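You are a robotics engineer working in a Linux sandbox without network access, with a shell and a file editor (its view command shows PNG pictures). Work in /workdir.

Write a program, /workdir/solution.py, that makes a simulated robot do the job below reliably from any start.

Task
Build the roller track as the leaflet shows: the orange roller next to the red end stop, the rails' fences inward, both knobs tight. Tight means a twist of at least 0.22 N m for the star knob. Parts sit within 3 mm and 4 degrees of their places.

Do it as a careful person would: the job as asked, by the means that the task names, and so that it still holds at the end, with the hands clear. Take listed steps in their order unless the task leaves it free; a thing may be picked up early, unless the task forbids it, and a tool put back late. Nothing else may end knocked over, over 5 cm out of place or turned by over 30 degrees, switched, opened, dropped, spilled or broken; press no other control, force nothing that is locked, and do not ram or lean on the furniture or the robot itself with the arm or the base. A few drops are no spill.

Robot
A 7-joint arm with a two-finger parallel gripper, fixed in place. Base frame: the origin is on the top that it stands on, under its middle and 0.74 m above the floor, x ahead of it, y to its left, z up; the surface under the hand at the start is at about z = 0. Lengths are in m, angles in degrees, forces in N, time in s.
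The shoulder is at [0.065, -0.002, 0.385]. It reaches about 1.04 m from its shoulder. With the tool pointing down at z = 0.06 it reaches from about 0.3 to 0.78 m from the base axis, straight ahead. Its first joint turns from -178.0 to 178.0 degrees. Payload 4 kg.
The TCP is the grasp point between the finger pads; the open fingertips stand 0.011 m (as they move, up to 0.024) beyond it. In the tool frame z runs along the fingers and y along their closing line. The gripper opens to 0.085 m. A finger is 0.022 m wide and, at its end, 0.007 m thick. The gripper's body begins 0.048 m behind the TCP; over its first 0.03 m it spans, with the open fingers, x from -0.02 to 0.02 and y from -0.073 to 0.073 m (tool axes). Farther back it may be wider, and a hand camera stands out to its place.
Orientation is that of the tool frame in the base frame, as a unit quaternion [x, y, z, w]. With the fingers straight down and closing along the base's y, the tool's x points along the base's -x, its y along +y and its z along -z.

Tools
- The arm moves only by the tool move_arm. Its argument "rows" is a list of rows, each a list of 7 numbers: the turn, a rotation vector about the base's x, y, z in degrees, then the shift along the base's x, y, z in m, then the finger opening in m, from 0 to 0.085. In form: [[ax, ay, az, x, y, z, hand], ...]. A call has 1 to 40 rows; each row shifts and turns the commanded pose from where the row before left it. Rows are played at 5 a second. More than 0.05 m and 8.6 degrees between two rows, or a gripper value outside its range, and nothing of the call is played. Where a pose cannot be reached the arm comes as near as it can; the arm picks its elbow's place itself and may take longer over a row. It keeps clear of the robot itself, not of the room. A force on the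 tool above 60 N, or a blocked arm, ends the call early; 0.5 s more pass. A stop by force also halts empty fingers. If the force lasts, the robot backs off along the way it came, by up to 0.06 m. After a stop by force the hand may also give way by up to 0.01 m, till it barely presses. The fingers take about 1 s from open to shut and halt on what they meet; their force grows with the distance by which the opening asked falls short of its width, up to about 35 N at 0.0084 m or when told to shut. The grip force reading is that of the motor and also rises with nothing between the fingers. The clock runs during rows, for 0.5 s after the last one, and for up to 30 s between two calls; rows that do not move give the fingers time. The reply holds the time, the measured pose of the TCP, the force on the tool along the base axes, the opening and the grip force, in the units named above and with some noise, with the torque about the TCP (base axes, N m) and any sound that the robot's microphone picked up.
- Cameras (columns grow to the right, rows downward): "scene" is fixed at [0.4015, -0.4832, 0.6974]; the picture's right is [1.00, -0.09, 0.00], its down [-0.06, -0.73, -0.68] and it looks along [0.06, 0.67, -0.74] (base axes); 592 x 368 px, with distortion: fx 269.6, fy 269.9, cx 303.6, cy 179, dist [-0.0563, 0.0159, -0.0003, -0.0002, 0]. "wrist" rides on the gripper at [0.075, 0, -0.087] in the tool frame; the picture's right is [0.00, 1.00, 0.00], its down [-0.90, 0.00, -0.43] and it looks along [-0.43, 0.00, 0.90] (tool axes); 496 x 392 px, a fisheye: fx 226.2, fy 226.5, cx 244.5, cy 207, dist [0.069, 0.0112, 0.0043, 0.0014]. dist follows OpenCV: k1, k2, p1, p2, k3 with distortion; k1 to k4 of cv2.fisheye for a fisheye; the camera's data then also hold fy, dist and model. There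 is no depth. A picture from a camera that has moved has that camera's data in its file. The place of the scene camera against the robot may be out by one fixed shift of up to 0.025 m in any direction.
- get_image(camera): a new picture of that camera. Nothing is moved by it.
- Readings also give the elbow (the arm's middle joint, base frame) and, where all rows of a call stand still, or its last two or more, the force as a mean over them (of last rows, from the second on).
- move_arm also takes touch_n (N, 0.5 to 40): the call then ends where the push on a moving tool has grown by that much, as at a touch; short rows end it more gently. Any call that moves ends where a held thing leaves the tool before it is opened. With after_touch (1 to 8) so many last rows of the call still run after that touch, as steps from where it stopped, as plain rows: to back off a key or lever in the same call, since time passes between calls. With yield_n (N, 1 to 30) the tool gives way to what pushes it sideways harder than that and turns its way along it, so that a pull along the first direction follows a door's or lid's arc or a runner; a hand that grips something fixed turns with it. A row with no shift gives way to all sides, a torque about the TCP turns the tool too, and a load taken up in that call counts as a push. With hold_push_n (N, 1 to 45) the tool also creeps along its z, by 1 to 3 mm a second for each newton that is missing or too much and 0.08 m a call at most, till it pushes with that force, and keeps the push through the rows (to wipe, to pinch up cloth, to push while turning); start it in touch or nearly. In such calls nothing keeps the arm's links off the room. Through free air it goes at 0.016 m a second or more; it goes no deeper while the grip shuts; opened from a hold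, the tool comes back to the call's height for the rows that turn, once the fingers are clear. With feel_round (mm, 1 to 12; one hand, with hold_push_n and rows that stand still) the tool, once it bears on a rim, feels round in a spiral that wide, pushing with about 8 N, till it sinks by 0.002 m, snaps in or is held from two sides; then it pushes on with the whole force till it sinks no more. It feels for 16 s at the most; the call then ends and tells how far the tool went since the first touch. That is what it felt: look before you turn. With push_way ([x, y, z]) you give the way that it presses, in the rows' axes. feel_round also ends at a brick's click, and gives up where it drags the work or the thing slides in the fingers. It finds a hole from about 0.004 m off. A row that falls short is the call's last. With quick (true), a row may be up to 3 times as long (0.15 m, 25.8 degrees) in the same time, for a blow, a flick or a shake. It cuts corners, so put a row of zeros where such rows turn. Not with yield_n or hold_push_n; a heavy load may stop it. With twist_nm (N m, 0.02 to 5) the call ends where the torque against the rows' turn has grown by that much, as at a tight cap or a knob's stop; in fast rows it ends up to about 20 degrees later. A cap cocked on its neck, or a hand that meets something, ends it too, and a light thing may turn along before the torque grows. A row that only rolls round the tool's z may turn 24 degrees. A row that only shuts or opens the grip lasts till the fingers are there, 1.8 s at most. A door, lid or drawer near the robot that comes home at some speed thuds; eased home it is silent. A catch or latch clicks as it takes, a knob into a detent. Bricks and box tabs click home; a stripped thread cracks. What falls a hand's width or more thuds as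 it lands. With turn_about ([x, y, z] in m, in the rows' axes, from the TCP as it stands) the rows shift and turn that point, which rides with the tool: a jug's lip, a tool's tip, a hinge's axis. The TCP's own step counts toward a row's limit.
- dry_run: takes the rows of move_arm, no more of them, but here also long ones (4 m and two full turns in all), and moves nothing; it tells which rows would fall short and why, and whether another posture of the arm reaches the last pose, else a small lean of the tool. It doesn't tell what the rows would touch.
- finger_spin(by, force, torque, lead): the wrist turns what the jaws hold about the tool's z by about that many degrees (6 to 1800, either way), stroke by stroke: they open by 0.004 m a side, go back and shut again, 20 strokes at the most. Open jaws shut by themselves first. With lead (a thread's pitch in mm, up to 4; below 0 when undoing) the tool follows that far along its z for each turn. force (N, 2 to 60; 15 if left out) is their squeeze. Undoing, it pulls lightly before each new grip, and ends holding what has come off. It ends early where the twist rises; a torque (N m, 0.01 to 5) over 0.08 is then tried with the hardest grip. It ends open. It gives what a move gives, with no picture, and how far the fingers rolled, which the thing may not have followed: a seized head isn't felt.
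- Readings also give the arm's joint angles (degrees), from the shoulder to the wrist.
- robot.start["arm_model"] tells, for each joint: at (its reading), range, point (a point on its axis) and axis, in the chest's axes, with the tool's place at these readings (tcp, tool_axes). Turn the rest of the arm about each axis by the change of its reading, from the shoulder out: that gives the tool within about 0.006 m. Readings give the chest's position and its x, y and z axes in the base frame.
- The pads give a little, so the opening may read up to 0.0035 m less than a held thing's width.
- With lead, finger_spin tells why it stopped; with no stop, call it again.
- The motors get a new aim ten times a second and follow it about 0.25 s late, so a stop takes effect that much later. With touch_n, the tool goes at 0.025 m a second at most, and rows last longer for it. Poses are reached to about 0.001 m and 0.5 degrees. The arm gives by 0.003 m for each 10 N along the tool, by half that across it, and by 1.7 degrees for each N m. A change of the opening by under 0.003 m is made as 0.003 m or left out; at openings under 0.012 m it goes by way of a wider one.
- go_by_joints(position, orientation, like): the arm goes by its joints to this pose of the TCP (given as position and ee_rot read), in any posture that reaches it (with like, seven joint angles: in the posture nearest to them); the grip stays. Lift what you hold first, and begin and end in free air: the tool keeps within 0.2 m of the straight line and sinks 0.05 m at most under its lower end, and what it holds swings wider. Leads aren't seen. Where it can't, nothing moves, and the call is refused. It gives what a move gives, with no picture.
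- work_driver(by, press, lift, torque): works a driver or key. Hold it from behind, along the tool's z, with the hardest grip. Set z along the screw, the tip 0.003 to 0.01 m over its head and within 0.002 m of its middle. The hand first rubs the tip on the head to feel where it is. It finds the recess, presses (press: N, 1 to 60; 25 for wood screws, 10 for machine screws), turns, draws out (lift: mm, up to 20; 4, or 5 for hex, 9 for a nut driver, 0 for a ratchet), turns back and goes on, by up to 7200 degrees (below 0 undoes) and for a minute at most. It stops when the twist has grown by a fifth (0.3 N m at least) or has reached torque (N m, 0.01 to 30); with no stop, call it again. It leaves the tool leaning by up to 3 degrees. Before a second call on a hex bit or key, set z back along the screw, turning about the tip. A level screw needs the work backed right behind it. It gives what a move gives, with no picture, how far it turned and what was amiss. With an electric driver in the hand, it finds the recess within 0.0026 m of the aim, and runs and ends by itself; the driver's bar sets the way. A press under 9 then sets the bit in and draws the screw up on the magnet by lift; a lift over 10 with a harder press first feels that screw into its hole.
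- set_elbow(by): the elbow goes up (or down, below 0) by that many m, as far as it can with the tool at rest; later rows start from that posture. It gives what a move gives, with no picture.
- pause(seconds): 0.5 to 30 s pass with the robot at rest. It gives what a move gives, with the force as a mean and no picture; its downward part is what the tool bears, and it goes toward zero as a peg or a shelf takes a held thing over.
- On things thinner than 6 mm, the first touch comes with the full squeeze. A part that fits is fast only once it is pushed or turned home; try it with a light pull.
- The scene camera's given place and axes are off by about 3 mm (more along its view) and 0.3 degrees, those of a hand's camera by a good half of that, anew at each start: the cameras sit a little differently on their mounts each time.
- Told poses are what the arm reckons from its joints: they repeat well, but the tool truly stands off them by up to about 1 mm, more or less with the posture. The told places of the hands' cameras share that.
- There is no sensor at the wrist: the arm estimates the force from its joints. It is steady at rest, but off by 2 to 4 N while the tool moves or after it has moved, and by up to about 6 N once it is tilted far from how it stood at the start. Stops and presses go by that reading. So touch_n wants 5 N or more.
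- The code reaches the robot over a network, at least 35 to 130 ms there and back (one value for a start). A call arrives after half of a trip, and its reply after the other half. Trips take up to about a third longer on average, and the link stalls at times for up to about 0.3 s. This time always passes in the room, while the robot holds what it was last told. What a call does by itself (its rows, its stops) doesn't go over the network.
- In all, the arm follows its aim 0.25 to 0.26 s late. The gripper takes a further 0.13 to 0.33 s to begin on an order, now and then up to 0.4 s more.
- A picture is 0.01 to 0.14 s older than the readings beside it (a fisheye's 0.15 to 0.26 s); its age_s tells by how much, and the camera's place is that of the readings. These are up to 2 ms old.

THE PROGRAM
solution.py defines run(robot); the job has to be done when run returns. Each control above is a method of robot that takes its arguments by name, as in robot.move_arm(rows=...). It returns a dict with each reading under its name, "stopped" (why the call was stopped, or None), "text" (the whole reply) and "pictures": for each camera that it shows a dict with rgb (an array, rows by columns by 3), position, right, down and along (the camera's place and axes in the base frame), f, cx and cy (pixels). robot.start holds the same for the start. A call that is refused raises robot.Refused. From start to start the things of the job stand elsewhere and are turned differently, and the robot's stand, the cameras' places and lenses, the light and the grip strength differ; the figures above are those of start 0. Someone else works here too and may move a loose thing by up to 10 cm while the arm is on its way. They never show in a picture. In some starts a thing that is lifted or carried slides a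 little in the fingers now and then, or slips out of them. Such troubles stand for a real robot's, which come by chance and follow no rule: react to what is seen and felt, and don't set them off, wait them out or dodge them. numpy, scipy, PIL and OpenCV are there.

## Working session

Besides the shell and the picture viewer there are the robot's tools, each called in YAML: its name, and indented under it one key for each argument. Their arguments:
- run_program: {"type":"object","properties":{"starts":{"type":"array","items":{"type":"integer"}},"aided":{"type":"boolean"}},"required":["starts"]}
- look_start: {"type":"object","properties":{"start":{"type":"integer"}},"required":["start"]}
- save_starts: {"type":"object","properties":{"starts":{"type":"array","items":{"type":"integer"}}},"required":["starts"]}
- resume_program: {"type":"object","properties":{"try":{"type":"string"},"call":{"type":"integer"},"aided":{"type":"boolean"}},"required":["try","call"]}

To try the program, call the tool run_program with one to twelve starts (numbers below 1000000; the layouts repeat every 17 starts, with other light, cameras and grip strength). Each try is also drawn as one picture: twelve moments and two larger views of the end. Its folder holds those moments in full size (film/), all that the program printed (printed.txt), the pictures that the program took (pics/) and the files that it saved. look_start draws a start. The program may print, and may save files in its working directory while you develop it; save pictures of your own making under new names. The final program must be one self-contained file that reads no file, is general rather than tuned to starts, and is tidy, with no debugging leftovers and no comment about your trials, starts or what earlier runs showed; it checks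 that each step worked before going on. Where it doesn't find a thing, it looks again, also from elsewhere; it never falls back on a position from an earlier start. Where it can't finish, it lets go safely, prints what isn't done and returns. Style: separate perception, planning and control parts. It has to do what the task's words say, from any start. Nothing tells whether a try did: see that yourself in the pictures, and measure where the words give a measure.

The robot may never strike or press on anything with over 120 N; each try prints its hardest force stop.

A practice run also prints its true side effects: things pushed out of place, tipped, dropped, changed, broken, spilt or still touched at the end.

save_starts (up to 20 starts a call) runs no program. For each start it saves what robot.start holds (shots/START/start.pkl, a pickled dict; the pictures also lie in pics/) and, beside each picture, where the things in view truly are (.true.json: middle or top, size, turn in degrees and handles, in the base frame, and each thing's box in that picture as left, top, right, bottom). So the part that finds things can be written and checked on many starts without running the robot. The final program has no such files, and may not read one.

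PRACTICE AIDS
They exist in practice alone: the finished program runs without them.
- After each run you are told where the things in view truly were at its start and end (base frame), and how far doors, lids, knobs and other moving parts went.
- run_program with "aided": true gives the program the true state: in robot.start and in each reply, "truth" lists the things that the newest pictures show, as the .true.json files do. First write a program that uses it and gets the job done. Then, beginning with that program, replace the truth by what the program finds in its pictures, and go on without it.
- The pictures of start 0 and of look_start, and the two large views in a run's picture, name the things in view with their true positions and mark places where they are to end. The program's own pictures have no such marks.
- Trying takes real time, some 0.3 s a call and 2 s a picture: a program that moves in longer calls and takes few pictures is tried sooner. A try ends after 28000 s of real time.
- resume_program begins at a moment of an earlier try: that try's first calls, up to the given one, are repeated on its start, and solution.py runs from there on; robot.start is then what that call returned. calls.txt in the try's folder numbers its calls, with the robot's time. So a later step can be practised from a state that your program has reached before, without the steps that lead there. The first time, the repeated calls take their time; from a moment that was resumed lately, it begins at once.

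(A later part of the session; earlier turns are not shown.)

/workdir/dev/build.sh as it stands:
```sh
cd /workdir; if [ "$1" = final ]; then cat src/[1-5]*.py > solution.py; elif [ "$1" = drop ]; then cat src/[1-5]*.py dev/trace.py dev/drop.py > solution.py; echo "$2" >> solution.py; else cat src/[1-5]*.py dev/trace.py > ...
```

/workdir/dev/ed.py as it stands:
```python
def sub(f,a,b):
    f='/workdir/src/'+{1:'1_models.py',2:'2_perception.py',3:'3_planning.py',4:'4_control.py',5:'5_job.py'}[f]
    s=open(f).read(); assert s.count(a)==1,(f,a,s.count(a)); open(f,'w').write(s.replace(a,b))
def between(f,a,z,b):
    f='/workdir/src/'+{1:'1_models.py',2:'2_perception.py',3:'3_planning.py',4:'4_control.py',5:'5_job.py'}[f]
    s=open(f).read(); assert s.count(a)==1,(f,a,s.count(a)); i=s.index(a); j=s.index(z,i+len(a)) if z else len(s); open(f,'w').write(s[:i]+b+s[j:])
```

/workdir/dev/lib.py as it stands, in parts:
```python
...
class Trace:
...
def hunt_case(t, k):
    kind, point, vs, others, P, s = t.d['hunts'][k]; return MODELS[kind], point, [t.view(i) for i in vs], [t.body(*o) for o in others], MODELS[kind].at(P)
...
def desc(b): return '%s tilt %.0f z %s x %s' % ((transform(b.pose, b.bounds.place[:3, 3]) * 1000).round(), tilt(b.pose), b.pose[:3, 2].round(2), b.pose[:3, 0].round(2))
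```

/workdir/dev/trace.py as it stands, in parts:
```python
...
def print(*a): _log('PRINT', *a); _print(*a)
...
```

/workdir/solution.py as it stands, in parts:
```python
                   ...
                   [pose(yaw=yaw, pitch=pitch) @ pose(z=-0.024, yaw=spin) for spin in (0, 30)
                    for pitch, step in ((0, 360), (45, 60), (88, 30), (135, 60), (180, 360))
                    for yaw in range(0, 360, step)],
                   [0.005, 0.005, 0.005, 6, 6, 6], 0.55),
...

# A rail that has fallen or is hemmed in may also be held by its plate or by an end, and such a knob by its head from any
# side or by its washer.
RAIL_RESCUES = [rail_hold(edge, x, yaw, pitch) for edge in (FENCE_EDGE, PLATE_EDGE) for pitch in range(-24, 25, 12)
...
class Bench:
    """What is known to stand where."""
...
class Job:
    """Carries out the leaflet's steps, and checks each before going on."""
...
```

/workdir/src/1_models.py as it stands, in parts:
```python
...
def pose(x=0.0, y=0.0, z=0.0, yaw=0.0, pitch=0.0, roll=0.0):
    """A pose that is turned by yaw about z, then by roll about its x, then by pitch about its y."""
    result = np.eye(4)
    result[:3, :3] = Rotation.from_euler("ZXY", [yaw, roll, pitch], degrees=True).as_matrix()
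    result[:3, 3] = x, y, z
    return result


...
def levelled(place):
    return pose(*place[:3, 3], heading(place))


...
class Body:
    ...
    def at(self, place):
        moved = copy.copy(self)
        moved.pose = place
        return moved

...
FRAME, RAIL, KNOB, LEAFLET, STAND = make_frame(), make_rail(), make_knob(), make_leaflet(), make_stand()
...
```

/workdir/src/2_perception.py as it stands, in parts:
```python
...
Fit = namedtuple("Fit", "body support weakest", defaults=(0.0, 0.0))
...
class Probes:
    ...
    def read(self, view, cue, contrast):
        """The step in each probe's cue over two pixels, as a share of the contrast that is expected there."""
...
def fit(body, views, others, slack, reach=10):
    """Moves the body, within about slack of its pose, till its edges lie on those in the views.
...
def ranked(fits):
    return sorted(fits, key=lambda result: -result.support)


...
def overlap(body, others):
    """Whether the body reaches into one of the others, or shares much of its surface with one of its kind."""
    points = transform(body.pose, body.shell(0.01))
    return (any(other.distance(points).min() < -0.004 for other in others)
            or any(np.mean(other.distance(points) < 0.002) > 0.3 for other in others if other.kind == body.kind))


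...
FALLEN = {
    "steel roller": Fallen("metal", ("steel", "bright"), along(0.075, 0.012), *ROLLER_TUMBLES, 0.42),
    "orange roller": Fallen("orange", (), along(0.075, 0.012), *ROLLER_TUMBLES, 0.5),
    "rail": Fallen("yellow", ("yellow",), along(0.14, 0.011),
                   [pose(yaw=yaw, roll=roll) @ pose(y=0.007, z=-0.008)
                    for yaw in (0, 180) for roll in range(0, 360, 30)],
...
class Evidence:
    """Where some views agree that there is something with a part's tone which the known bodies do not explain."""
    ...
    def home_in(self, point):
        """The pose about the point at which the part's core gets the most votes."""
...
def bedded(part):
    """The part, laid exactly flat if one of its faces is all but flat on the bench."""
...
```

```bash
cd /workdir; cat > dev/h9.py <<'E'
exec(open('/workdir/dev/lib.py').read())
def identify2(model, point, views, others, stages, dz=0):
    fallen, place = FALLEN[model.kind], Evidence(views, model.kind, others).home_in(point)
    guesses = [model.at((levelled(place) if model is KNOB else place) @ tumble @ pose(z=dz)) for tumble in fallen.tumbles]
    for kept, reach in stages:
        fits = ranked(fit(guess, views, others, fallen.slack, reach) for guess in guesses)
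        guesses = [result.body for result in fits[:kept]]
    return next((each._replace(body=bedded(each.body)) for each in fits if not overlap(each.body, others)), Fit(None))
t=Trace('032_start17')
V_={'a':(((10,8),(4,6),(1,4)),0),'b':(((16,12),(8,6),(1,4)),0),'c':(((20,8),(10,6),(1,4)),0),'d':(((16,12),(8,6),(1,4)),-0.004)}
for k in eval(sys.argv[1]):
    m,p,V,O,old=hunt_case(t,k)
    print(k,len(V),(p*1000).round(),'old %.2f'%t.d['hunts'][k][5],desc(old))
    for n,(st,dz) in V_.items():
        t0=time.time(); r=identify2(m,p,V,O,st,dz)
        print('    ',n,'%.2f'%r.support, desc(r.body) if r.body else None,'%.0fs'%(time.time()-t0),flush=True)
E
(OMP_NUM_THREADS=1 timeout 570 python3 dev/h9.py '[0,6,12,22,65]' > /tmp/a.txt &  OMP_NUM_THREADS=1 timeout 570 python3 dev/h9.py '[23,28,32,35,47]' > /tmp/b.txt; wait); cat /tmp/a.txt /tmp/b.txt
```

```text
0 4 [287. 182.  52.] old 0.40 [284. 193.  33.] tilt 45 z [-0.   -0.71  0.7 ] x [ 0.14 -0.7  -0.7 ]
     a 0.34 [281. 190.  32.] tilt 33 z [ 0.23 -0.49  0.84] x [ 0.9  -0.23 -0.38] 23s
     b 0.34 [281. 190.  31.] tilt 32 z [ 0.22 -0.48  0.85] x [ 0.9  -0.23 -0.37] 24s
     c 0.34 [281. 190.  32.] tilt 33 z [ 0.23 -0.49  0.84] x [ 0.9  -0.23 -0.38] 28s
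     d 0.35 [281. 190.  32.] tilt 33 z [ 0.22 -0.5   0.84] x [ 0.9  -0.22 -0.37] 26s
6 4 [288. 185.  53.] old 0.27 [284. 194.  37.] tilt 43 z [ 0.22 -0.64  0.73] x [ 0.71 -0.41 -0.57]
     a 0.23 [289. 180.  43.] tilt 10 z [-0.08  0.15  0.98] x [-0.99  0.06 -0.1 ] 23s
     b 0.24 [294. 184.  49.] tilt 42 z [-0.67 -0.02  0.74] x [-0.74 -0.05 -0.67] 24s
     c 0.29 [280. 181.  56.] tilt 80 z [0.98 0.06 0.17] x [ 0.1   0.59 -0.8 ] 25s
     d 0.24 [294. 184.  49.] tilt 42 z [-0.67 -0.01  0.74] x [-0.74 -0.04 -0.67] 23s
12 4 [285. 186.  55.] old 0.39 [284. 193.  32.] tilt 43 z [ 0.02 -0.68  0.73] x [ 0.14 -0.72 -0.68]
     a 0.28 [287. 180.  38.] tilt 10 z [-0.05  0.16  0.99] x [-0.99  0.11 -0.07] 19s
     b 0.29 [287. 180.  37.] tilt 9 z [-0.04  0.15  0.99] x [-0.99  0.12 -0.06] 23s
     c 0.28 [287. 180.  38.] tilt 10 z [-0.05  0.16  0.99] x [-0.99  0.11 -0.07] 24s
     d 0.00 None 26s
22 4 [287. 186.  52.] old 0.41 [284. 193.  32.] tilt 45 z [ 0.01 -0.7   0.71] x [ 0.12 -0.7  -0.7 ]
     a 0.29 [279. 182.  55.] tilt 80 z [0.98 0.03 0.18] x [ 0.13  0.58 -0.8 ] 20s
     b 0.31 [280. 189.  32.] tilt 33 z [ 0.31 -0.45  0.84] x [ 0.89 -0.19 -0.43] 22s
     c 0.39 [284. 175.  51.] tilt 134 z [ 0.    0.71 -0.7 ] x [-0.78 -0.43 -0.45] 24s
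     d 0.48 [284. 174.  50.] tilt 130 z [ 0.01  0.76 -0.65] x [-0.79 -0.39 -0.47] 22s
65 4 [287. 185.  51.] old 0.50 [284. 174.  51.] tilt 130 z [ 0.    0.76 -0.65] x [-0.79 -0.39 -0.46]
     a 0.50 [284. 174.  51.] tilt 130 z [ 0.    0.76 -0.65] x [-0.79 -0.39 -0.46] 19s
     b 0.50 [284. 174.  51.] tilt 130 z [ 0.    0.76 -0.65] x [-0.79 -0.39 -0.46] 22s
     c 0.50 [284. 174.  51.] tilt 130 z [ 0.    0.76 -0.65] x [-0.79 -0.39 -0.46] 23s
     d 0.00 None 22s
23 4 [288. 184.  53.] old 0.37 [284. 193.  33.] tilt 45 z [ 0.   -0.71  0.71] x [ 0.16 -0.7  -0.7 ]
     a 0.00 None 24s
     b 0.00 None 25s
     c 0.00 None 27s
     d 0.00 None 24s
28 4 [286. 184.  49.] old 0.44 [284. 192.  32.] tilt 42 z [ 0.06 -0.67  0.74] x [ 0.13 -0.73 -0.67]
     a 0.00 None 22s
     b 0.25 [286. 180.  36.] tilt 14 z [-0.02  0.23  0.97] x [-0.98  0.2  -0.07] 26s
     c 0.00 None 26s
     d 0.26 [286. 180.  35.] tilt 14 z [-0.01  0.25  0.97] x [-0.97  0.23 -0.07] 24s
32 4 [286. 184.  48.] old 0.28 [284. 195.  36.] tilt 42 z [ 0.19 -0.65  0.74] x [ 0.73 -0.41 -0.55]
     a 0.28 [287. 181.  37.] tilt 6 z [-0.03  0.11  0.99] x [-1.    0.09 -0.04] 19s
     b 0.28 [287. 181.  37.] tilt 7 z [-0.03  0.11  0.99] x [-1.    0.08 -0.04] 23s
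     c 0.28 [287. 181.  37.] tilt 6 z [-0.03  0.11  0.99] x [-1.    0.09 -0.04] 24s
     d 0.28 [287. 181.  37.] tilt 6 z [-0.04  0.1   0.99] x [-1.    0.09 -0.05] 23s
35 4 [289. 188.  62.] old 0.31 [283. 192.  31.] tilt 32 z [ 0.21 -0.49  0.85] x [ 0.8  -0.41 -0.43]
     a 0.28 [276. 185.  52.] tilt 55 z [ 0.82 -0.01  0.57] x [ 0.57 -0.05 -0.82] 20s
     b 0.30 [289. 182.  45.] tilt 6 z [-0.1   0.03  0.99] x [-0.99 -0.   -0.1 ] 23s
     c 0.31 [289. 182.  45.] tilt 7 z [-0.11  0.04  0.99] x [-0.99 -0.   -0.11] 23s
     d 0.00 None 22s
47 4 [286. 187.  49.] old 0.30 [284. 194.  36.] tilt 42 z [ 0.18 -0.65  0.74] x [ 0.75 -0.39 -0.53]
     a 0.24 [277. 185.  50.] tilt 62 z [ 0.88 -0.05  0.48] x [ 0.47 -0.1  -0.88] 19s
     b 0.26 [276. 184.  50.] tilt 57 z [ 0.84 -0.02  0.54] x [ 0.54 -0.09 -0.84] 22s
     c 0.24 [288. 183.  42.] tilt 7 z [-0.12 -0.01  0.99] x [-0.99  0.08 -0.12] 23s
     d 0.21 [287. 181.  41.] tilt 8 z [-0.08  0.11  0.99] x [-0.99  0.1  -0.09] 22s
```

```bash
cd /workdir; cat > dev/h9.py <<'E'
exec(open('/workdir/dev/lib.py').read())
def tumbles(step135, z135): return [pose(yaw=yaw, pitch=pitch) @ pose(z=z, yaw=spin) for spin in (0, 30)
                    for pitch, step, z in ((0, 360,-.024), (45, 60,-.024), (88, 30,-.024), (135, step135, z135), (180, 360,-.024))
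                    for yaw in range(0, 360, step)]
def identify2(model, point, views, others, stages, T):
    fallen, place = FALLEN[model.kind], Evidence(views, model.kind, others).home_in(point)
    guesses = [model.at((levelled(place) if model is KNOB else place) @ tumble) for tumble in T]
    for kept, reach in stages:
        fits = ranked(fit(guess, views, others, fallen.slack, reach) for guess in guesses)
        guesses = [result.body for result in fits[:kept]]
    return next((each._replace(body=bedded(each.body)) for each in fits if not overlap(each.body, others)), Fit(None))
t=Trace('032_start17')
S=((10,8),(4,6),(1,4))
V_={'a':(S,tumbles(30,-.024)),'b':(S,tumbles(30,-.028)),'c':(((14,10),(5,6),(1,4)),tumbles(30,-.024))}
for k in eval(sys.argv[1]):
    m,p,V,O,old=hunt_case(t,k)
    print(k,len(V),(p*1000).round(),'old %.2f'%t.d['hunts'][k][5],desc(old), (Evidence(V,'knob',O).home_in(p)[:3,3]*1000).round())
    for n,(st,dz) in V_.items():
        t0=time.time(); r=identify2(m,p,V,O,st,dz)
        print('    ',n,'%.2f'%r.support, desc(r.body) if r.body else None,'%.0fs'%(time.time()-t0),flush=True)
E
(OMP_NUM_THREADS=1 timeout 570 python3 dev/h9.py '[0,6,12,22,65]' > /tmp/a.txt &  OMP_NUM_THREADS=1 timeout 570 python3 dev/h9.py '[23,28,32,35,47]' > /tmp/b.txt; wait); cat /tmp/a.txt /tmp/b.txt
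```

```text
0 4 [287. 182.  52.] old 0.40 [284. 193.  33.] tilt 45 z [-0.   -0.71  0.7 ] x [ 0.14 -0.7  -0.7 ] [284. 185.  44.]
     a 0.52 [284. 174.  51.] tilt 130 z [ 0.    0.77 -0.64] x [ 0.09 -0.64 -0.76] 22s
     b 0.51 [284. 174.  51.] tilt 130 z [ 0.    0.77 -0.64] x [ 0.12 -0.64 -0.76] 22s
     c 0.51 [284. 174.  51.] tilt 130 z [ 0.    0.77 -0.64] x [ 0.12 -0.64 -0.76] 24s
6 4 [288. 185.  53.] old 0.27 [284. 194.  37.] tilt 43 z [ 0.22 -0.64  0.73] x [ 0.71 -0.41 -0.57] [286. 184.  45.]
     a 0.47 [284. 174.  51.] tilt 130 z [ 0.01  0.77 -0.64] x [-0.79 -0.39 -0.47] 23s
     b 0.47 [284. 174.  51.] tilt 130 z [ 0.01  0.77 -0.64] x [-0.79 -0.39 -0.47] 22s
     c 0.47 [284. 174.  51.] tilt 130 z [ 0.01  0.77 -0.64] x [ 0.13 -0.64 -0.76] 24s
12 4 [285. 186.  55.] old 0.39 [284. 193.  32.] tilt 43 z [ 0.02 -0.68  0.73] x [ 0.14 -0.72 -0.68] [285. 183.  42.]
     a 0.48 [284. 174.  51.] tilt 129 z [ 0.01  0.77 -0.64] x [-0.79 -0.38 -0.48] 22s
     b 0.47 [284. 174.  51.] tilt 130 z [ 0.01  0.77 -0.64] x [-0.79 -0.38 -0.48] 22s
     c 0.47 [284. 174.  51.] tilt 130 z [ 0.01  0.77 -0.64] x [ 0.13 -0.63 -0.76] 24s
22 4 [287. 186.  52.] old 0.41 [284. 193.  32.] tilt 45 z [ 0.01 -0.7   0.71] x [ 0.12 -0.7  -0.7 ] [284. 186.  45.]
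     a 0.48 [284. 174.  50.] tilt 130 z [ 0.01  0.76 -0.65] x [ 0.12 -0.64 -0.76] 22s
     b 0.48 [284. 174.  51.] tilt 130 z [ 0.01  0.76 -0.65] x [ 0.13 -0.64 -0.76] 22s
     c 0.48 [284. 174.  51.] tilt 130 z [ 0.01  0.76 -0.65] x [ 0.13 -0.64 -0.76] 24s
65 4 [287. 185.  51.] old 0.50 [284. 174.  51.] tilt 130 z [ 0.    0.76 -0.65] x [-0.79 -0.39 -0.46] [284. 185.  45.]
     a 0.50 [284. 174.  51.] tilt 130 z [ 0.    0.76 -0.65] x [ 0.13 -0.64 -0.76] 23s
     b 0.51 [284. 174.  51.] tilt 130 z [ 0.    0.76 -0.65] x [ 0.13 -0.64 -0.76] 23s
     c 0.51 [284. 174.  51.] tilt 130 z [ 0.    0.76 -0.65] x [ 0.13 -0.64 -0.76] 25s
23 4 [288. 184.  53.] old 0.37 [284. 193.  33.] tilt 45 z [ 0.   -0.71  0.71] x [ 0.16 -0.7  -0.7 ] [284. 185.  44.]
     a 0.46 [284. 174.  51.] tilt 130 z [ 0.    0.76 -0.64] x [ 0.14 -0.64 -0.76] 22s
     b 0.46 [284. 174.  51.] tilt 130 z [ 0.    0.77 -0.64] x [ 0.14 -0.64 -0.76] 22s
     c 0.47 [284. 174.  51.] tilt 130 z [ 0.    0.76 -0.64] x [ 0.14 -0.64 -0.76] 24s
28 4 [286. 184.  49.] old 0.44 [284. 192.  32.] tilt 42 z [ 0.06 -0.67  0.74] x [ 0.13 -0.73 -0.67] [285. 184.  44.]
     a 0.48 [284. 174.  51.] tilt 130 z [ 0.    0.77 -0.64] x [ 0.13 -0.64 -0.76] 23s
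     b 0.48 [284. 174.  51.] tilt 130 z [ 0.    0.77 -0.64] x [ 0.13 -0.64 -0.76] 22s
     c 0.48 [284. 174.  51.] tilt 130 z [ 0.    0.77 -0.64] x [ 0.13 -0.64 -0.76] 24s
32 4 [286. 184.  48.] old 0.28 [284. 195.  36.] tilt 42 z [ 0.19 -0.65  0.74] x [ 0.73 -0.41 -0.55] [285. 184.  44.]
     a 0.51 [284. 174.  50.] tilt 130 z [ 0.    0.76 -0.65] x [ 0.13 -0.64 -0.76] 23s
     b 0.50 [284. 174.  50.] tilt 130 z [ 0.    0.76 -0.65] x [-0.8  -0.39 -0.46] 23s
     c 0.50 [284. 174.  50.] tilt 130 z [ 0.    0.76 -0.65] x [ 0.13 -0.64 -0.76] 24s
35 4 [289. 188.  62.] old 0.31 [283. 192.  31.] tilt 32 z [ 0.21 -0.49  0.85] x [ 0.8  -0.41 -0.43] [285. 184.  45.]
     a 0.48 [284. 174.  51.] tilt 130 z [ 0.    0.77 -0.64] x [ 0.12 -0.64 -0.76] 22s
     b 0.48 [284. 174.  51.] tilt 130 z [ 0.    0.77 -0.64] x [ 0.12 -0.64 -0.76] 22s
     c 0.48 [284. 174.  51.] tilt 130 z [ 0.    0.77 -0.64] x [ 0.12 -0.64 -0.76] 24s
47 4 [286. 187.  49.] old 0.30 [284. 194.  36.] tilt 42 z [ 0.18 -0.65  0.74] x [ 0.75 -0.39 -0.53] [286. 184.  46.]
     a 0.47 [284. 174.  51.] tilt 130 z [ 0.01  0.77 -0.64] x [-0.8  -0.38 -0.47] 23s
     b 0.47 [284. 174.  51.] tilt 130 z [ 0.01  0.77 -0.64] x [-0.8  -0.38 -0.47] 22s
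     c 0.46 [284. 174.  51.] tilt 130 z [ 0.01  0.77 -0.64] x [-0.8  -0.38 -0.47] 24s
```

```bash
cd /workdir; python3 - <<'E'
exec(open('/workdir/dev/ed.py').read())
sub(2,'''                    for pitch, step in ((0, 360), (45, 60), (88, 30), (135, 60), (180, 360))
                    for yaw in range(0, 360, step)],''','''                    for pitch in (0, 45, 88, 135, 180) for yaw in range(0, 360, 30 if pitch % 180 else 360)],''')
sub(3,'''# A rail that has fallen or is hemmed in may also be held by its plate or by an end, and such a knob by its head from any
# side or by its washer.''','''# A rail that has fallen or is hemmed in may also be held by its plate or by an end, and such a knob by its head from
# any side or by its washer.''')
E
awk 'length>120' src/*.py; cat dev/resume.py; (cat src/[1-5]*.py dev/trace.py dev/resume.py; echo "_DONE = 6"; echo "Job.TRIES = 3") > solution.py; python3 -m py_compile solution.py; ls runs/031_start33 runs/030_start33; tail -5 runs/031_start33/trace.txt | cut -c1-250
```

```text
_bi = Bench.__init__
def _b2(self):
    _bi(self)
    for s in SEATS[:_DONE]: self.fitted[s] = pose(s.x, s.y, s.z, s.yaw)
Bench.__init__ = _b2
runs/030_start33:
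calls.txt
film
film.png
pics
printed.txt
solution.py
trace.pkl
trace.txt

runs/031_start33:
calls.txt
film
film.png
pics
printed.txt
solution.py
trace.pkl
trace.txt
PRINT Setback: the rail is not where it was seen
#496 1623.9 let_go 2  [0.3196, -0.124, 0.2005] y0.2 p-0.2 r-0.0 F [-0.9, -0.3, 1.9] T [0.09, -0.14, 0.0] g 0.0216 0.0 J [-77, 48, -81, 130, 60, 59, -41] miss [ 0.5 -0.4  0.4 -0.1 -0.2 -0.1]
#497 1624.7 let_go 1  [0.3198, -0.1247, 0.2007] y0.2 p-0.0 r0.1 F [-2.1, -0.7, 0.7] T [0.16, -0.33, -0.02] g 0.0216 0.2 J [-77, 49, -81, 130, 60, 59, -41] miss [ 0.2 -0.7  0.2  0.1  0.2  0. ]
PRINT Not done: left rail not fitted
real time 1769.134439945221 cpu 664.832618694
```

```bash
cd /workdir; tail -12 runs/031_start33/solution.py; grep -n "PRINT\|HUNT\|RIGHT" runs/031_start33/trace.txt | cut -c1-200 | head -20
```

```text
Bench.__init__ = _b2
_DONE = 6
_b3 = Bench.__init__
def _b4(self): _b3(self); self.vacated.append(np.array([0.32, -0.145]))
Bench.__init__ = _b4
_sd = Job.set_down
def _s2(self, transfer):
    arm = self.arm
    arm.travel(raised(transfer.put, 0.08), self.bench.bodies()); arm.rest(2); fit_held(arm.carried, arm.look(), self.bench.bodies()); _sd(self, transfer)
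Job.set_down = _s2
_und = Job.undone
Job.undone = lambda self: [s for s in _und(self) if s.kind != 'knob']
20:    HUNT0 rail [347. -53.  14.] 4 views 18s s0.56 n1289 [349. -60.  12.] tilt 6 z [ 0.01 -0.1   1.  ] x [-1.   -0.06  0.  ] no 0.56
29:    HUNT1 rail [347. -54.  12.] 4 views 21s s0.50 n1206 [348. -58.  12.] tilt 5 z [-0.01  0.08  1.  ] x [-1.   -0.06 -0.  ] no 0.50
38:    HUNT2 rail [340. -57.   9.] 4 views 23s s0.55 n1181 [349. -60.  12.] tilt 11 z [ 0.02 -0.19  0.98] x [-1.   -0.06  0.  ] no 0.55
47:    HUNT3 rail [347. -54.  15.] 4 views 22s s0.49 n1206 [348. -58.  12.] tilt 4 z [-0.01  0.08  1.  ] x [-1.   -0.07 -0.  ] no 0.49
48:    RIGHT 0s [349. -58.  12.] tilt 0 z [0. 0. 1.] x [-1.   -0.06  0.  ] take [ -6.08   0.35   0.04   9.73 -12.    -0.  ] put [-20.93   0.34   0.04  21.78 -12.    -0.  ] w 0.003 78.0 -> [ 320. -141.
87:    HUNT4 rail [ 317. -132.   13.] 4 views 16s s0.54 n1187 [ 319. -142.   11.] tilt 5 z [ 0.   -0.08  1.  ] x [-1.   -0.01  0.  ] no 0.54
92:PRINT Setback: the rail is not where it was seen
113:    HUNT5 rail [ 321. -141.   13.] 4 views 17s s0.61 n1190 [ 319. -142.   12.] tilt 7 z [ 0.01 -0.11  0.99] x [-1.   -0.01  0.01] no 0.61
122:    HUNT6 rail [ 317. -135.   16.] 4 views 16s s0.60 n1194 [ 319. -142.   12.] tilt 6 z [ 0.01 -0.1   1.  ] x [-1.   -0.01  0.01] no 0.60
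131:    HUNT7 rail [ 318. -136.   17.] 4 views 13s s0.55 n1192 [ 319. -142.   11.] tilt 6 z [ 0.   -0.1   0.99] x [-1.   -0.01  0.  ] no 0.55
140:    HUNT8 rail [ 317. -136.   17.] 4 views 16s s0.54 n1203 [ 319. -142.   11.] tilt 5 z [ 0.01 -0.09  1.  ] x [-1.   -0.01  0.01] no 0.54
145:PRINT Setback: the rail is not where it was seen
166:    HUNT9 rail [ 316. -138.   11.] 4 views 15s s0.60 n1189 [ 319. -142.   11.] tilt 6 z [ 0.   -0.1   0.99] x [-1.   -0.01  0.  ] no 0.60
175:    HUNT10 rail [ 317. -138.   12.] 4 views 14s s0.55 n1197 [ 319. -142.   11.] tilt 5 z [ 0.01 -0.09  1.  ] x [-1.   -0.01  0.  ] no 0.55
184:    HUNT11 rail [ 314. -153.   47.] 4 views 15s s0.60 n1263 [ 319. -143.   12.] tilt 5 z [ 0.01 -0.1   1.  ] x [-1.   -0.01  0.01] no 0.60
189:PRINT Setback: the rail is not where it was seen
210:    HUNT12 rail [ 317. -136.   13.] 4 views 12s s0.55 n1187 [ 319. -142.   12.] tilt 6 z [ 0.01 -0.11  0.99] x [-1.   -0.01  0.  ] no 0.55
219:    HUNT13 rail [ 317. -136.   18.] 4 views 16s s0.54 n1201 [ 319. -142.   11.] tilt 5 z [ 0.01 -0.09  1.  ] x [-1.   -0.01  0.  ] no 0.54
224:PRINT Setback: the rail is not where it was seen
245:    HUNT14 rail [ 319. -143.   13.] 4 views 13s s0.60 n1205 [ 319. -142.   12.] tilt 6 z [ 0.01 -0.1   1.  ] x [-1.   -0.01  0.01] no 0.60
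```

```bash
cd /workdir; (cat src/[1-5]*.py dev/trace.py dev/resume.py; cat <<'E'
_DONE = 6
_b3 = Bench.__init__
def _b4(self): _b3(self); self.vacated.append(np.array([0.32, -0.145]))
Bench.__init__ = _b4
_und = Job.undone
Job.undone = lambda self: [s for s in _und(self) if s.kind != 'knob']
Job.TRIES = 3
E
) > solution.py; python3 -m py_compile solution.py
```

```text
(no output)
```

resume_program:
  try: "029_start33"
  call: 153

```text
start 33: the program ran to its end; ended at 353 s after 64 calls; force stops 0; side effects: none; picture: runs/033_start33/film.png
truly, at the start (base frame, m): steel roller middle [0.33, 0.587, 0.019], turned -90.0 degrees; steel roller middle [0.33, 0.363, 0.019], turned -90.0 degrees; steel roller middle [0.33, 0.475, 0.019], turned -90.0 degrees; steel roller middle [0.33, 0.419, 0.019], turned -90.0 degrees; brake roller middle [0.33, 0.531, 0.019], turned -90.0 degrees; guide rail middle [0.275, -0.077, 0.013], turned -175.0 degrees; guide rail middle [0.32, -0.148, 0.013], turned -3.0 degrees; star knob middle [0.231, -0.304, 0.02], turned 112.0 degrees; star knob middle [0.436, -0.244, 0.02], turned 29.0 degrees; leaflet middle [0.626, 0.1, 0.133], turned -96.0 degrees; track frame middle [0.33, 0.15, 0.039], turned -90.0 degrees
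truly, at the end (base frame, m): steel roller middle [0.33, 0.158, 0.038], turned -90.0 degrees; steel roller middle [0.33, 0.269, 0.038], turned -90.0 degrees; steel roller middle [0.33, 0.102, 0.038], turned -90.0 degrees; steel roller middle [0.33, 0.214, 0.038], turned -90.0 degrees; brake roller middle [0.331, 0.046, 0.038], turned -90.0 degrees; guide rail middle [0.429, 0.15, 0.059], turned -90.0 degrees; guide rail middle [0.231, 0.15, 0.059], turned 90.0 degrees; star knob middle [0.231, -0.304, 0.02], turned 112.0 degrees; star knob middle [0.436, -0.244, 0.02], turned 29.0 degrees; track frame middle [0.33, 0.15, 0.039], turned -90.0 degrees; leaflet middle [0.626, 0.1, 0.133], turned -96.0 degrees
The roller track is built.
```

```bash
cd /workdir; cp -r src old/src_033; sh dev/build.sh; df -h . | tail -1
```

```text
2041 solution.py
/dev/vda        252G   11G   71G  13% /
```

run_program:
  starts: [267,268,269,270,271,272,273,274,275,276,277,278]

```text
start 267: the program ran to its end; ended at 586 s after 362 calls; force stops 0; side effects: none; picture: runs/034_start267/film.png
truly, at the start (base frame, m): steel roller middle [0.28, 0.587, 0.019], turned -90.0 degrees; steel roller middle [0.28, 0.363, 0.019], turned -90.0 degrees; steel roller middle [0.28, 0.475, 0.019], turned -90.0 degrees; steel roller middle [0.28, 0.419, 0.019], turned -90.0 degrees; brake roller middle [0.28, 0.531, 0.019], turned -90.0 degrees; guide rail middle [0.23, -0.099, 0.013], turned 1.0 degrees; guide rail middle [0.27, -0.165, 0.013], turned 3.0 degrees; star knob middle [0.229, -0.311, 0.02], turned 85.0 degrees; star knob middle [0.434, -0.236, 0.02], turned 19.0 degrees; leaflet middle [0.566, 0.209, 0.133], turned -73.0 degrees; track frame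 middle [0.28, 0.15, 0.039], turned -90.0 degrees
truly, at the end (base frame, m): steel roller middle [0.281, 0.158, 0.038], turned -90.0 degrees; steel roller middle [0.281, 0.269, 0.038], turned -90.0 degrees; steel roller middle [0.28, 0.102, 0.038], turned -90.0 degrees; steel roller middle [0.281, 0.213, 0.038], turned -90.0 degrees; brake roller middle [0.28, 0.046, 0.038], turned -90.0 degrees; guide rail middle [0.182, 0.151, 0.059], turned 90.0 degrees; guide rail middle [0.379, 0.149, 0.059], turned -90.0 degrees; star knob middle [0.177, 0.15, 0.068], turned 154.0 degrees; star knob middle [0.383, 0.15, 0.068], turned 68.0 degrees; track frame middle [0.28, 0.15, 0.039], turned -90.0 degrees; leaflet middle [0.566, 0.209, 0.133], turned -73.0 degrees
The roller track is built.

start 268: the program ran to its end; ended at 523 s after 320 calls; force stops 0; side effects: none; picture: runs/034_start268/film.png
truly, at the start (base frame, m): steel roller middle [0.33, 0.637, 0.019], turned -90.0 degrees; steel roller middle [0.33, 0.413, 0.019], turned -90.0 degrees; steel roller middle [0.33, 0.525, 0.019], turned -90.0 degrees; steel roller middle [0.33, 0.469, 0.019], turned -90.0 degrees; brake roller middle [0.33, 0.581, 0.019], turned -90.0 degrees; guide rail middle [0.293, 0.003, 0.013], turned -3.0 degrees; guide rail middle [0.26, -0.116, 0.013], turned -13.0 degrees; star knob middle [0.249, -0.235, 0.02], turned 175.0 degrees; star knob middle [0.312, -0.22, 0.02], turned 110.0 degrees; leaflet middle [0.581, 0.273, 0.133], turned -95.0 degrees; track frame middle [0.33, 0.2, 0.039], turned -90.0 degrees
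truly, at the end (base frame, m): steel roller middle [0.329, 0.207, 0.038], turned -90.0 degrees; steel roller middle [0.329, 0.32, 0.038], turned -90.0 degrees; steel roller middle [0.329, 0.151, 0.038], turned -90.0 degrees; steel roller middle [0.331, 0.263, 0.038], turned -90.0 degrees; brake roller middle [0.33, 0.096, 0.038], turned -90.0 degrees; guide rail middle [0.429, 0.201, 0.059], turned -90.0 degrees; guide rail middle [0.231, 0.2, 0.059], turned 90.0 degrees; star knob middle [0.227, 0.2, 0.068], turned -73.0 degrees; star knob middle [0.433, 0.2, 0.068], turned 145.0 degrees; leaflet middle [0.581, 0.273, 0.133], turned -95.0 degrees; track frame middle [0.33, 0.2, 0.039], turned -90.0 degrees
The roller track is built.

start 269: the program ran to its end; ended at 561 s after 323 calls; force stops 0; side effects: none; picture: runs/034_start269/film.png
truly, at the start (base frame, m): steel roller middle [0.33, 0.737, 0.019], turned -90.0 degrees; steel roller middle [0.33, 0.513, 0.019], turned -90.0 degrees; steel roller middle [0.33, 0.625, 0.019], turned -90.0 degrees; steel roller middle [0.33, 0.569, 0.019], turned -90.0 degrees; brake roller middle [0.33, 0.681, 0.019], turned -90.0 degrees; guide rail middle [0.29, 0.108, 0.013], turned 2.0 degrees; guide rail middle [0.424, -0.027, 0.013], turned -27.0 degrees; star knob middle [0.288, -0.17, 0.02], turned -59.0 degrees; star knob middle [0.423, -0.155, 0.02], turned -138.0 degrees; track frame middle [0.33, 0.3, 0.039], turned -90.0 degrees; leaflet middle [0.635, 0.377, 0.133], turned -85.0 degrees
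truly, at the end (base frame, m): steel roller middle [0.33, 0.252, 0.038], turned -90.0 degrees; steel roller middle [0.33, 0.421, 0.038], turned -90.0 degrees; steel roller middle [0.33, 0.309, 0.038], turned -90.0 degrees; steel roller middle [0.33, 0.365, 0.038], turned -90.0 degrees; brake roller middle [0.331, 0.196, 0.038], turned -90.0 degrees; guide rail middle [0.231, 0.301, 0.059], turned 90.0 degrees; guide rail middle [0.428, 0.3, 0.059], turned -90.0 degrees; star knob middle [0.227, 0.3, 0.068], turned 54.0 degrees; star knob middle [0.433, 0.3, 0.068], turned -88.0 degrees; track frame middle [0.33, 0.3, 0.039], turned -90.0 degrees; leaflet middle [0.635, 0.377, 0.133], turned -85.0 degrees
The roller track is built.

start 270: the program ran to its end; ended at 569 s after 359 calls; force stops 0; side effects: none; picture: runs/034_start270/film.png
truly, at the start (base frame, m): steel roller middle [0.613, 0.146, 0.019], turned -135.0 degrees; steel roller middle [0.455, -0.012, 0.019], turned -135.0 degrees; steel roller middle [0.534, 0.067, 0.019], turned -135.0 degrees; steel roller middle [0.494, 0.028, 0.019], turned -135.0 degrees; brake roller middle [0.573, 0.107, 0.019], turned -135.0 degrees; guide rail middle [0.13, -0.305, 0.013], turned -43.0 degrees; guide rail middle [0.031, -0.32, 0.013], turned -55.0 degrees; star knob middle [-0.104, -0.353, 0.02], turned 168.0 degrees; star knob middle [0.095, -0.617, 0.02], turned -117.0 degrees
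truly, at the end (base frame, m): steel roller middle [0.271, -0.196, 0.038], turned -135.0 degrees; steel roller middle [0.39, -0.077, 0.038], turned -135.0 degrees; steel roller middle [0.309, -0.157, 0.038], turned -135.0 degrees; steel roller middle [0.35, -0.117, 0.038], turned -135.0 degrees; brake roller middle [0.231, -0.236, 0.038], turned -135.0 degrees; guide rail middle [0.374, -0.233, 0.059], turned -135.0 degrees; guide rail middle [0.235, -0.093, 0.059], turned 45.0 degrees; star knob middle [0.377, -0.235, 0.068], turned -108.0 degrees; star knob middle [0.231, -0.089, 0.068], turned -41.0 degrees; track frame middle [0.304, -0.162, 0.039], turned -135.0 degrees; leaflet middle [0.453, -0.462, 0.133], turned -134.0 degrees
The roller track is built.

start 271: the program ran to its end; ended at 640 s after 401 calls; force stops 0; side effects: none; picture: runs/034_start271/film.png
truly, at the start (base frame, m): steel roller middle [0.33, 0.587, 0.019], turned -90.0 degrees; steel roller middle [0.33, 0.363, 0.019], turned -90.0 degrees; steel roller middle [0.33, 0.475, 0.019], turned -90.0 degrees; steel roller middle [0.33, 0.419, 0.019], turned -90.0 degrees; brake roller middle [0.33, 0.531, 0.019], turned -90.0 degrees; guide rail middle [0.275, -0.077, 0.013], turned -175.0 degrees; guide rail middle [0.32, -0.148, 0.013], turned -3.0 degrees; star knob middle [0.231, -0.304, 0.02], turned 112.0 degrees; star knob middle [0.436, -0.244, 0.02], turned 29.0 degrees; leaflet middle [0.626, 0.1, 0.133], turned -96.0 degrees; track frame middle [0.33, 0.15, 0.039], turned -90.0 degrees
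truly, at the end (base frame, m): steel roller middle [0.331, 0.157, 0.038], turned -90.0 degrees; steel roller middle [0.331, 0.269, 0.038], turned -90.0 degrees; steel roller middle [0.33, 0.101, 0.038], turned -90.0 degrees; steel roller middle [0.331, 0.214, 0.038], turned -90.0 degrees; brake roller middle [0.33, 0.047, 0.038], turned -90.0 degrees; guide rail middle [0.428, 0.151, 0.059], turned -90.0 degrees; guide rail middle [0.231, 0.151, 0.059], turned 90.0 degrees; star knob middle [0.227, 0.15, 0.068], turned -144.0 degrees; star knob middle [0.433, 0.15, 0.068], turned 76.0 degrees; track frame middle [0.33, 0.15, 0.039], turned -90.0 degrees; leaflet middle [0.626, 0.1, 0.133], turned -96.0 degrees
Setback: the knob is not where it was seen
The roller track is built.

start 272: the program ran to its end; ended at 653 s after 360 calls; force stops 0; side effects: none; picture: runs/034_start272/film.png
truly, at the start (base frame, m): steel roller middle [0.33, 0.637, 0.019], turned -90.0 degrees; steel roller middle [0.33, 0.413, 0.019], turned -90.0 degrees; steel roller middle [0.33, 0.525, 0.019], turned -90.0 degrees; steel roller middle [0.33, 0.469, 0.019], turned -90.0 degrees; brake roller middle [0.33, 0.581, 0.019], turned -90.0 degrees; guide rail middle [0.282, -0.014, 0.013], turned -3.0 degrees; guide rail middle [0.39, -0.123, 0.013], turned 0.0 degrees; star knob middle [0.414, -0.284, 0.02], turned 42.0 degrees; star knob middle [0.331, -0.224, 0.02], turned -117.0 degrees; track frame middle [0.33, 0.2, 0.039], turned -90.0 degrees
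truly, at the end (base frame, m): steel roller middle [0.33, 0.208, 0.038], turned -90.0 degrees; steel roller middle [0.33, 0.319, 0.038], turned -90.0 degrees; steel roller middle [0.332, 0.151, 0.038], turned -90.0 degrees; steel roller middle [0.33, 0.264, 0.038], turned -90.0 degrees; brake roller middle [0.33, 0.097, 0.038], turned -90.0 degrees; guide rail middle [0.429, 0.2, 0.059], turned -90.0 degrees; guide rail middle [0.231, 0.201, 0.059], turned 90.0 degrees; star knob middle [0.433, 0.2, 0.068], turned 90.0 degrees; star knob middle [0.227, 0.2, 0.068], turned -9.0 degrees; track frame middle [0.33, 0.2, 0.039], turned -90.0 degrees; leaflet middle [0.636, 0.245, 0.133], turned -86.0 degrees
The roller track is built.

start 273: the program ran to its end; ended at 597 s after 360 calls; force stops 0; side effects: none; picture: runs/034_start273/film.png
truly, at the start (base frame, m): steel roller middle [0.28, 0.587, 0.019], turned -90.0 degrees; steel roller middle [0.28, 0.363, 0.019], turned -90.0 degrees; steel roller middle [0.28, 0.475, 0.019], turned -90.0 degrees; steel roller middle [0.28, 0.419, 0.019], turned -90.0 degrees; brake roller middle [0.28, 0.531, 0.019], turned -90.0 degrees; guide rail middle [0.298, -0.07, 0.013], turned 2.0 degrees; guide rail middle [0.3, -0.156, 0.013], turned -1.0 degrees; star knob middle [0.26, -0.322, 0.02], turned 6.0 degrees; star knob middle [0.531, -0.177, 0.02], turned 26.0 degrees; leaflet middle [0.528, 0.236, 0.133], turned -88.0 degrees; track frame middle [0.28, 0.15, 0.039], turned -90.0 degrees
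truly, at the end (base frame, m): steel roller middle [0.28, 0.158, 0.038], turned -90.0 degrees; steel roller middle [0.281, 0.27, 0.038], turned -90.0 degrees; steel roller middle [0.279, 0.103, 0.038], turned -90.0 degrees; steel roller middle [0.28, 0.214, 0.038], turned -90.0 degrees; brake roller middle [0.28, 0.047, 0.038], turned -90.0 degrees; guide rail middle [0.378, 0.151, 0.059], turned -90.0 degrees; guide rail middle [0.181, 0.151, 0.059], turned 90.0 degrees; star knob middle [0.383, 0.15, 0.068], turned 74.0 degrees; star knob middle [0.177, 0.15, 0.068], turned 95.0 degrees; leaflet middle [0.528, 0.236, 0.133], turned -88.0 degrees; track frame middle [0.28, 0.15, 0.039], turned -90.0 degrees
The roller track is built.

start 274: the program ran to its end; ended at 539 s after 327 calls; force stops 0; side effects: none; picture: runs/034_start274/film.png
truly, at the start (base frame, m): steel roller middle [0.28, 0.687, 0.019], turned -90.0 degrees; steel roller middle [0.28, 0.463, 0.019], turned -90.0 degrees; steel roller middle [0.28, 0.575, 0.019], turned -90.0 degrees; steel roller middle [0.28, 0.519, 0.019], turned -90.0 degrees; brake roller middle [0.28, 0.631, 0.019], turned -90.0 degrees; guide rail middle [0.372, 0.046, 0.013], turned -3.0 degrees; guide rail middle [0.298, -0.024, 0.013], turned 1.0 degrees; star knob middle [0.274, -0.17, 0.02], turned -96.0 degrees; star knob middle [0.468, -0.126, 0.02], turned -19.0 degrees; leaflet middle [0.582, 0.389, 0.133], turned -80.0 degrees; track frame middle [0.28, 0.25, 0.039], turned -90.0 degrees
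truly, at the end (base frame, m): steel roller middle [0.279, 0.259, 0.038], turned -90.0 degrees; steel roller middle [0.28, 0.37, 0.038], turned -90.0 degrees; steel roller middle [0.28, 0.202, 0.038], turned -90.0 degrees; steel roller middle [0.28, 0.315, 0.038], turned -90.0 degrees; brake roller middle [0.281, 0.147, 0.038], turned -90.0 degrees; guide rail middle [0.181, 0.251, 0.059], turned 90.0 degrees; guide rail middle [0.378, 0.251, 0.059], turned -90.0 degrees; star knob middle [0.177, 0.25, 0.068], turned -10.0 degrees; star knob middle [0.383, 0.251, 0.068], turned 22.0 degrees; track frame middle [0.28, 0.25, 0.039], turned -90.0 degrees; leaflet middle [0.582, 0.389, 0.133], turned -80.0 degrees
The roller track is built.

start 275: the program ran to its end; ended at 1067 s after 810 calls; force stops 0; side effects: none; picture: runs/034_start275/film.png
truly, at the start (base frame, m): steel roller middle [0.33, 0.637, 0.019], turned -90.0 degrees; steel roller middle [0.33, 0.413, 0.019], turned -90.0 degrees; steel roller middle [0.33, 0.525, 0.019], turned -90.0 degrees; steel roller middle [0.33, 0.469, 0.019], turned -90.0 degrees; brake roller middle [0.33, 0.581, 0.019], turned -90.0 degrees; guide rail middle [0.374, 0.005, 0.013], turned 3.0 degrees; guide rail middle [0.281, -0.093, 0.013], turned -8.0 degrees; star knob middle [0.145, -0.219, 0.02], turned -29.0 degrees; star knob middle [0.328, -0.179, 0.02], turned -169.0 degrees; track frame middle [0.33, 0.2, 0.039], turned -90.0 degrees; leaflet middle [0.623, 0.285, 0.133], turned -87.0 degrees
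truly, at the end (base frame, m): steel roller middle [0.33, 0.151, 0.038], turned -90.0 degrees; steel roller middle [0.33, 0.319, 0.038], turned -90.0 degrees; steel roller middle [0.33, 0.208, 0.038], turned -90.0 degrees; steel roller middle [0.33, 0.265, 0.038], turned -90.0 degrees; brake roller middle [0.33, 0.096, 0.038], turned -90.0 degrees; guide rail middle [0.231, 0.201, 0.059], turned 90.0 degrees; guide rail middle [0.428, 0.2, 0.059], turned -90.0 degrees; star knob middle [0.227, 0.2, 0.068], turned 100.0 degrees; star knob middle [0.433, 0.2, 0.068], turned -103.0 degrees; track frame middle [0.33, 0.2, 0.039], turned -90.0 degrees; leaflet middle [0.623, 0.285, 0.133], turned -87.0 degrees
Setback: the arm was held up on its way
Setback: the knob does not get tight
Setback: the knob does not get tight
The roller track is built.

start 276: the program ran to its end; ended at 554 s after 323 calls; force stops 0; side effects: none; picture: runs/034_start276/film.png
truly, at the start (base frame, m): steel roller middle [0.33, 0.737, 0.019], turned -90.0 degrees; steel roller middle [0.33, 0.513, 0.019], turned -90.0 degrees; steel roller middle [0.33, 0.625, 0.019], turned -90.0 degrees; steel roller middle [0.33, 0.569, 0.019], turned -90.0 degrees; brake roller middle [0.33, 0.681, 0.019], turned -90.0 degrees; guide rail middle [0.329, 0.087, 0.013], turned -8.0 degrees; guide rail middle [0.354, -0.044, 0.013], turned 15.0 degrees; star knob middle [0.151, -0.095, 0.02], turned -124.0 degrees; star knob middle [0.283, -0.14, 0.02], turned -111.0 degrees; track frame middle [0.33, 0.3, 0.039], turned -90.0 degrees
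truly, at the end (base frame, m): steel roller middle [0.33, 0.252, 0.038], turned -90.0 degrees; steel roller middle [0.33, 0.419, 0.038], turned -90.0 degrees; steel roller middle [0.33, 0.308, 0.038], turned -90.0 degrees; steel roller middle [0.33, 0.364, 0.038], turned -90.0 degrees; brake roller middle [0.33, 0.195, 0.038], turned -90.0 degrees; guide rail middle [0.428, 0.3, 0.059], turned -90.0 degrees; guide rail middle [0.231, 0.3, 0.059], turned 90.0 degrees; star knob middle [0.227, 0.3, 0.068], turned -64.0 degrees; star knob middle [0.433, 0.3, 0.068], turned -27.0 degrees; track frame middle [0.33, 0.3, 0.039], turned -90.0 degrees; leaflet middle [0.631, 0.32, 0.133], turned -105.0 degrees
The roller track is built.

start 277: the program ran to its end; ended at 578 s after 358 calls; force stops 0; side effects: none; picture: runs/034_start277/film.png
truly, at the start (base frame, m): steel roller middle [0.28, 0.537, 0.019], turned -90.0 degrees; steel roller middle [0.28, 0.313, 0.019], turned -90.0 degrees; steel roller middle [0.28, 0.425, 0.019], turned -90.0 degrees; steel roller middle [0.28, 0.369, 0.019], turned -90.0 degrees; brake roller middle [0.28, 0.481, 0.019], turned -90.0 degrees; guide rail middle [0.283, -0.136, 0.013], turned -7.0 degrees; guide rail middle [0.28, -0.225, 0.013], turned 4.0 degrees; star knob middle [0.248, -0.332, 0.02], turned -22.0 degrees; star knob middle [0.392, -0.349, 0.02], turned 39.0 degrees; leaflet middle [0.553, 0.183, 0.133], turned -94.0 degrees; track frame middle [0.28, 0.1, 0.039], turned -90.0 degrees
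truly, at the end (base frame, m): steel roller middle [0.279, 0.109, 0.038], turned -90.0 degrees; steel roller middle [0.28, 0.219, 0.038], turned -90.0 degrees; steel roller middle [0.279, 0.051, 0.038], turned -90.0 degrees; steel roller middle [0.28, 0.165, 0.038], turned -90.0 degrees; brake roller middle [0.279, -0.004, 0.038], turned -90.0 degrees; guide rail middle [0.378, 0.099, 0.059], turned -90.0 degrees; guide rail middle [0.181, 0.101, 0.059], turned 90.0 degrees; star knob middle [0.383, 0.1, 0.068], turned 70.0 degrees; star knob middle [0.177, 0.1, 0.068], turned 93.0 degrees; track frame middle [0.28, 0.1, 0.039], turned -90.0 degrees; leaflet middle [0.553, 0.183, 0.133], turned -94.0 degrees
The roller track is built.

start 278: the program ran to its end; ended at 566 s after 358 calls; force stops 0; side effects: none; picture: runs/034_start278/film.png
truly, at the start (base frame, m): steel roller middle [0.33, 0.337, 0.019], turned -90.0 degrees; steel roller middle [0.33, 0.113, 0.019], turned -90.0 degrees; steel roller middle [0.33, 0.225, 0.019], turned -90.0 degrees; steel roller middle [0.33, 0.169, 0.019], turned -90.0 degrees; brake roller middle [0.33, 0.281, 0.019], turned -90.0 degrees; guide rail middle [0.357, -0.313, 0.013], turned 9.0 degrees; guide rail middle [0.314, -0.392, 0.013], turned 0.0 degrees; star knob middle [0.215, -0.563, 0.02], turned -128.0 degrees; star knob middle [0.359, -0.48, 0.02], turned -173.0 degrees
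truly, at the end (base frame, m): steel roller middle [0.33, -0.092, 0.038], turned -90.0 degrees; steel roller middle [0.33, 0.021, 0.038], turned -90.0 degrees; steel roller middle [0.33, -0.147, 0.038], turned -90.0 degrees; steel roller middle [0.33, -0.037, 0.038], turned -90.0 degrees; brake roller middle [0.33, -0.204, 0.038], turned -90.0 degrees; guide rail middle [0.429, -0.099, 0.059], turned -90.0 degrees; guide rail middle [0.231, -0.1, 0.059], turned 90.0 degrees; star knob middle [0.227, -0.1, 0.068], turned -96.0 degrees; star knob middle [0.433, -0.1, 0.068], turned -141.0 degrees; track frame middle [0.33, -0.1, 0.039], turned -90.0 degrees; leaflet middle [0.645, -0.202, 0.133], turned -86.0 degrees
The roller track is built.
```

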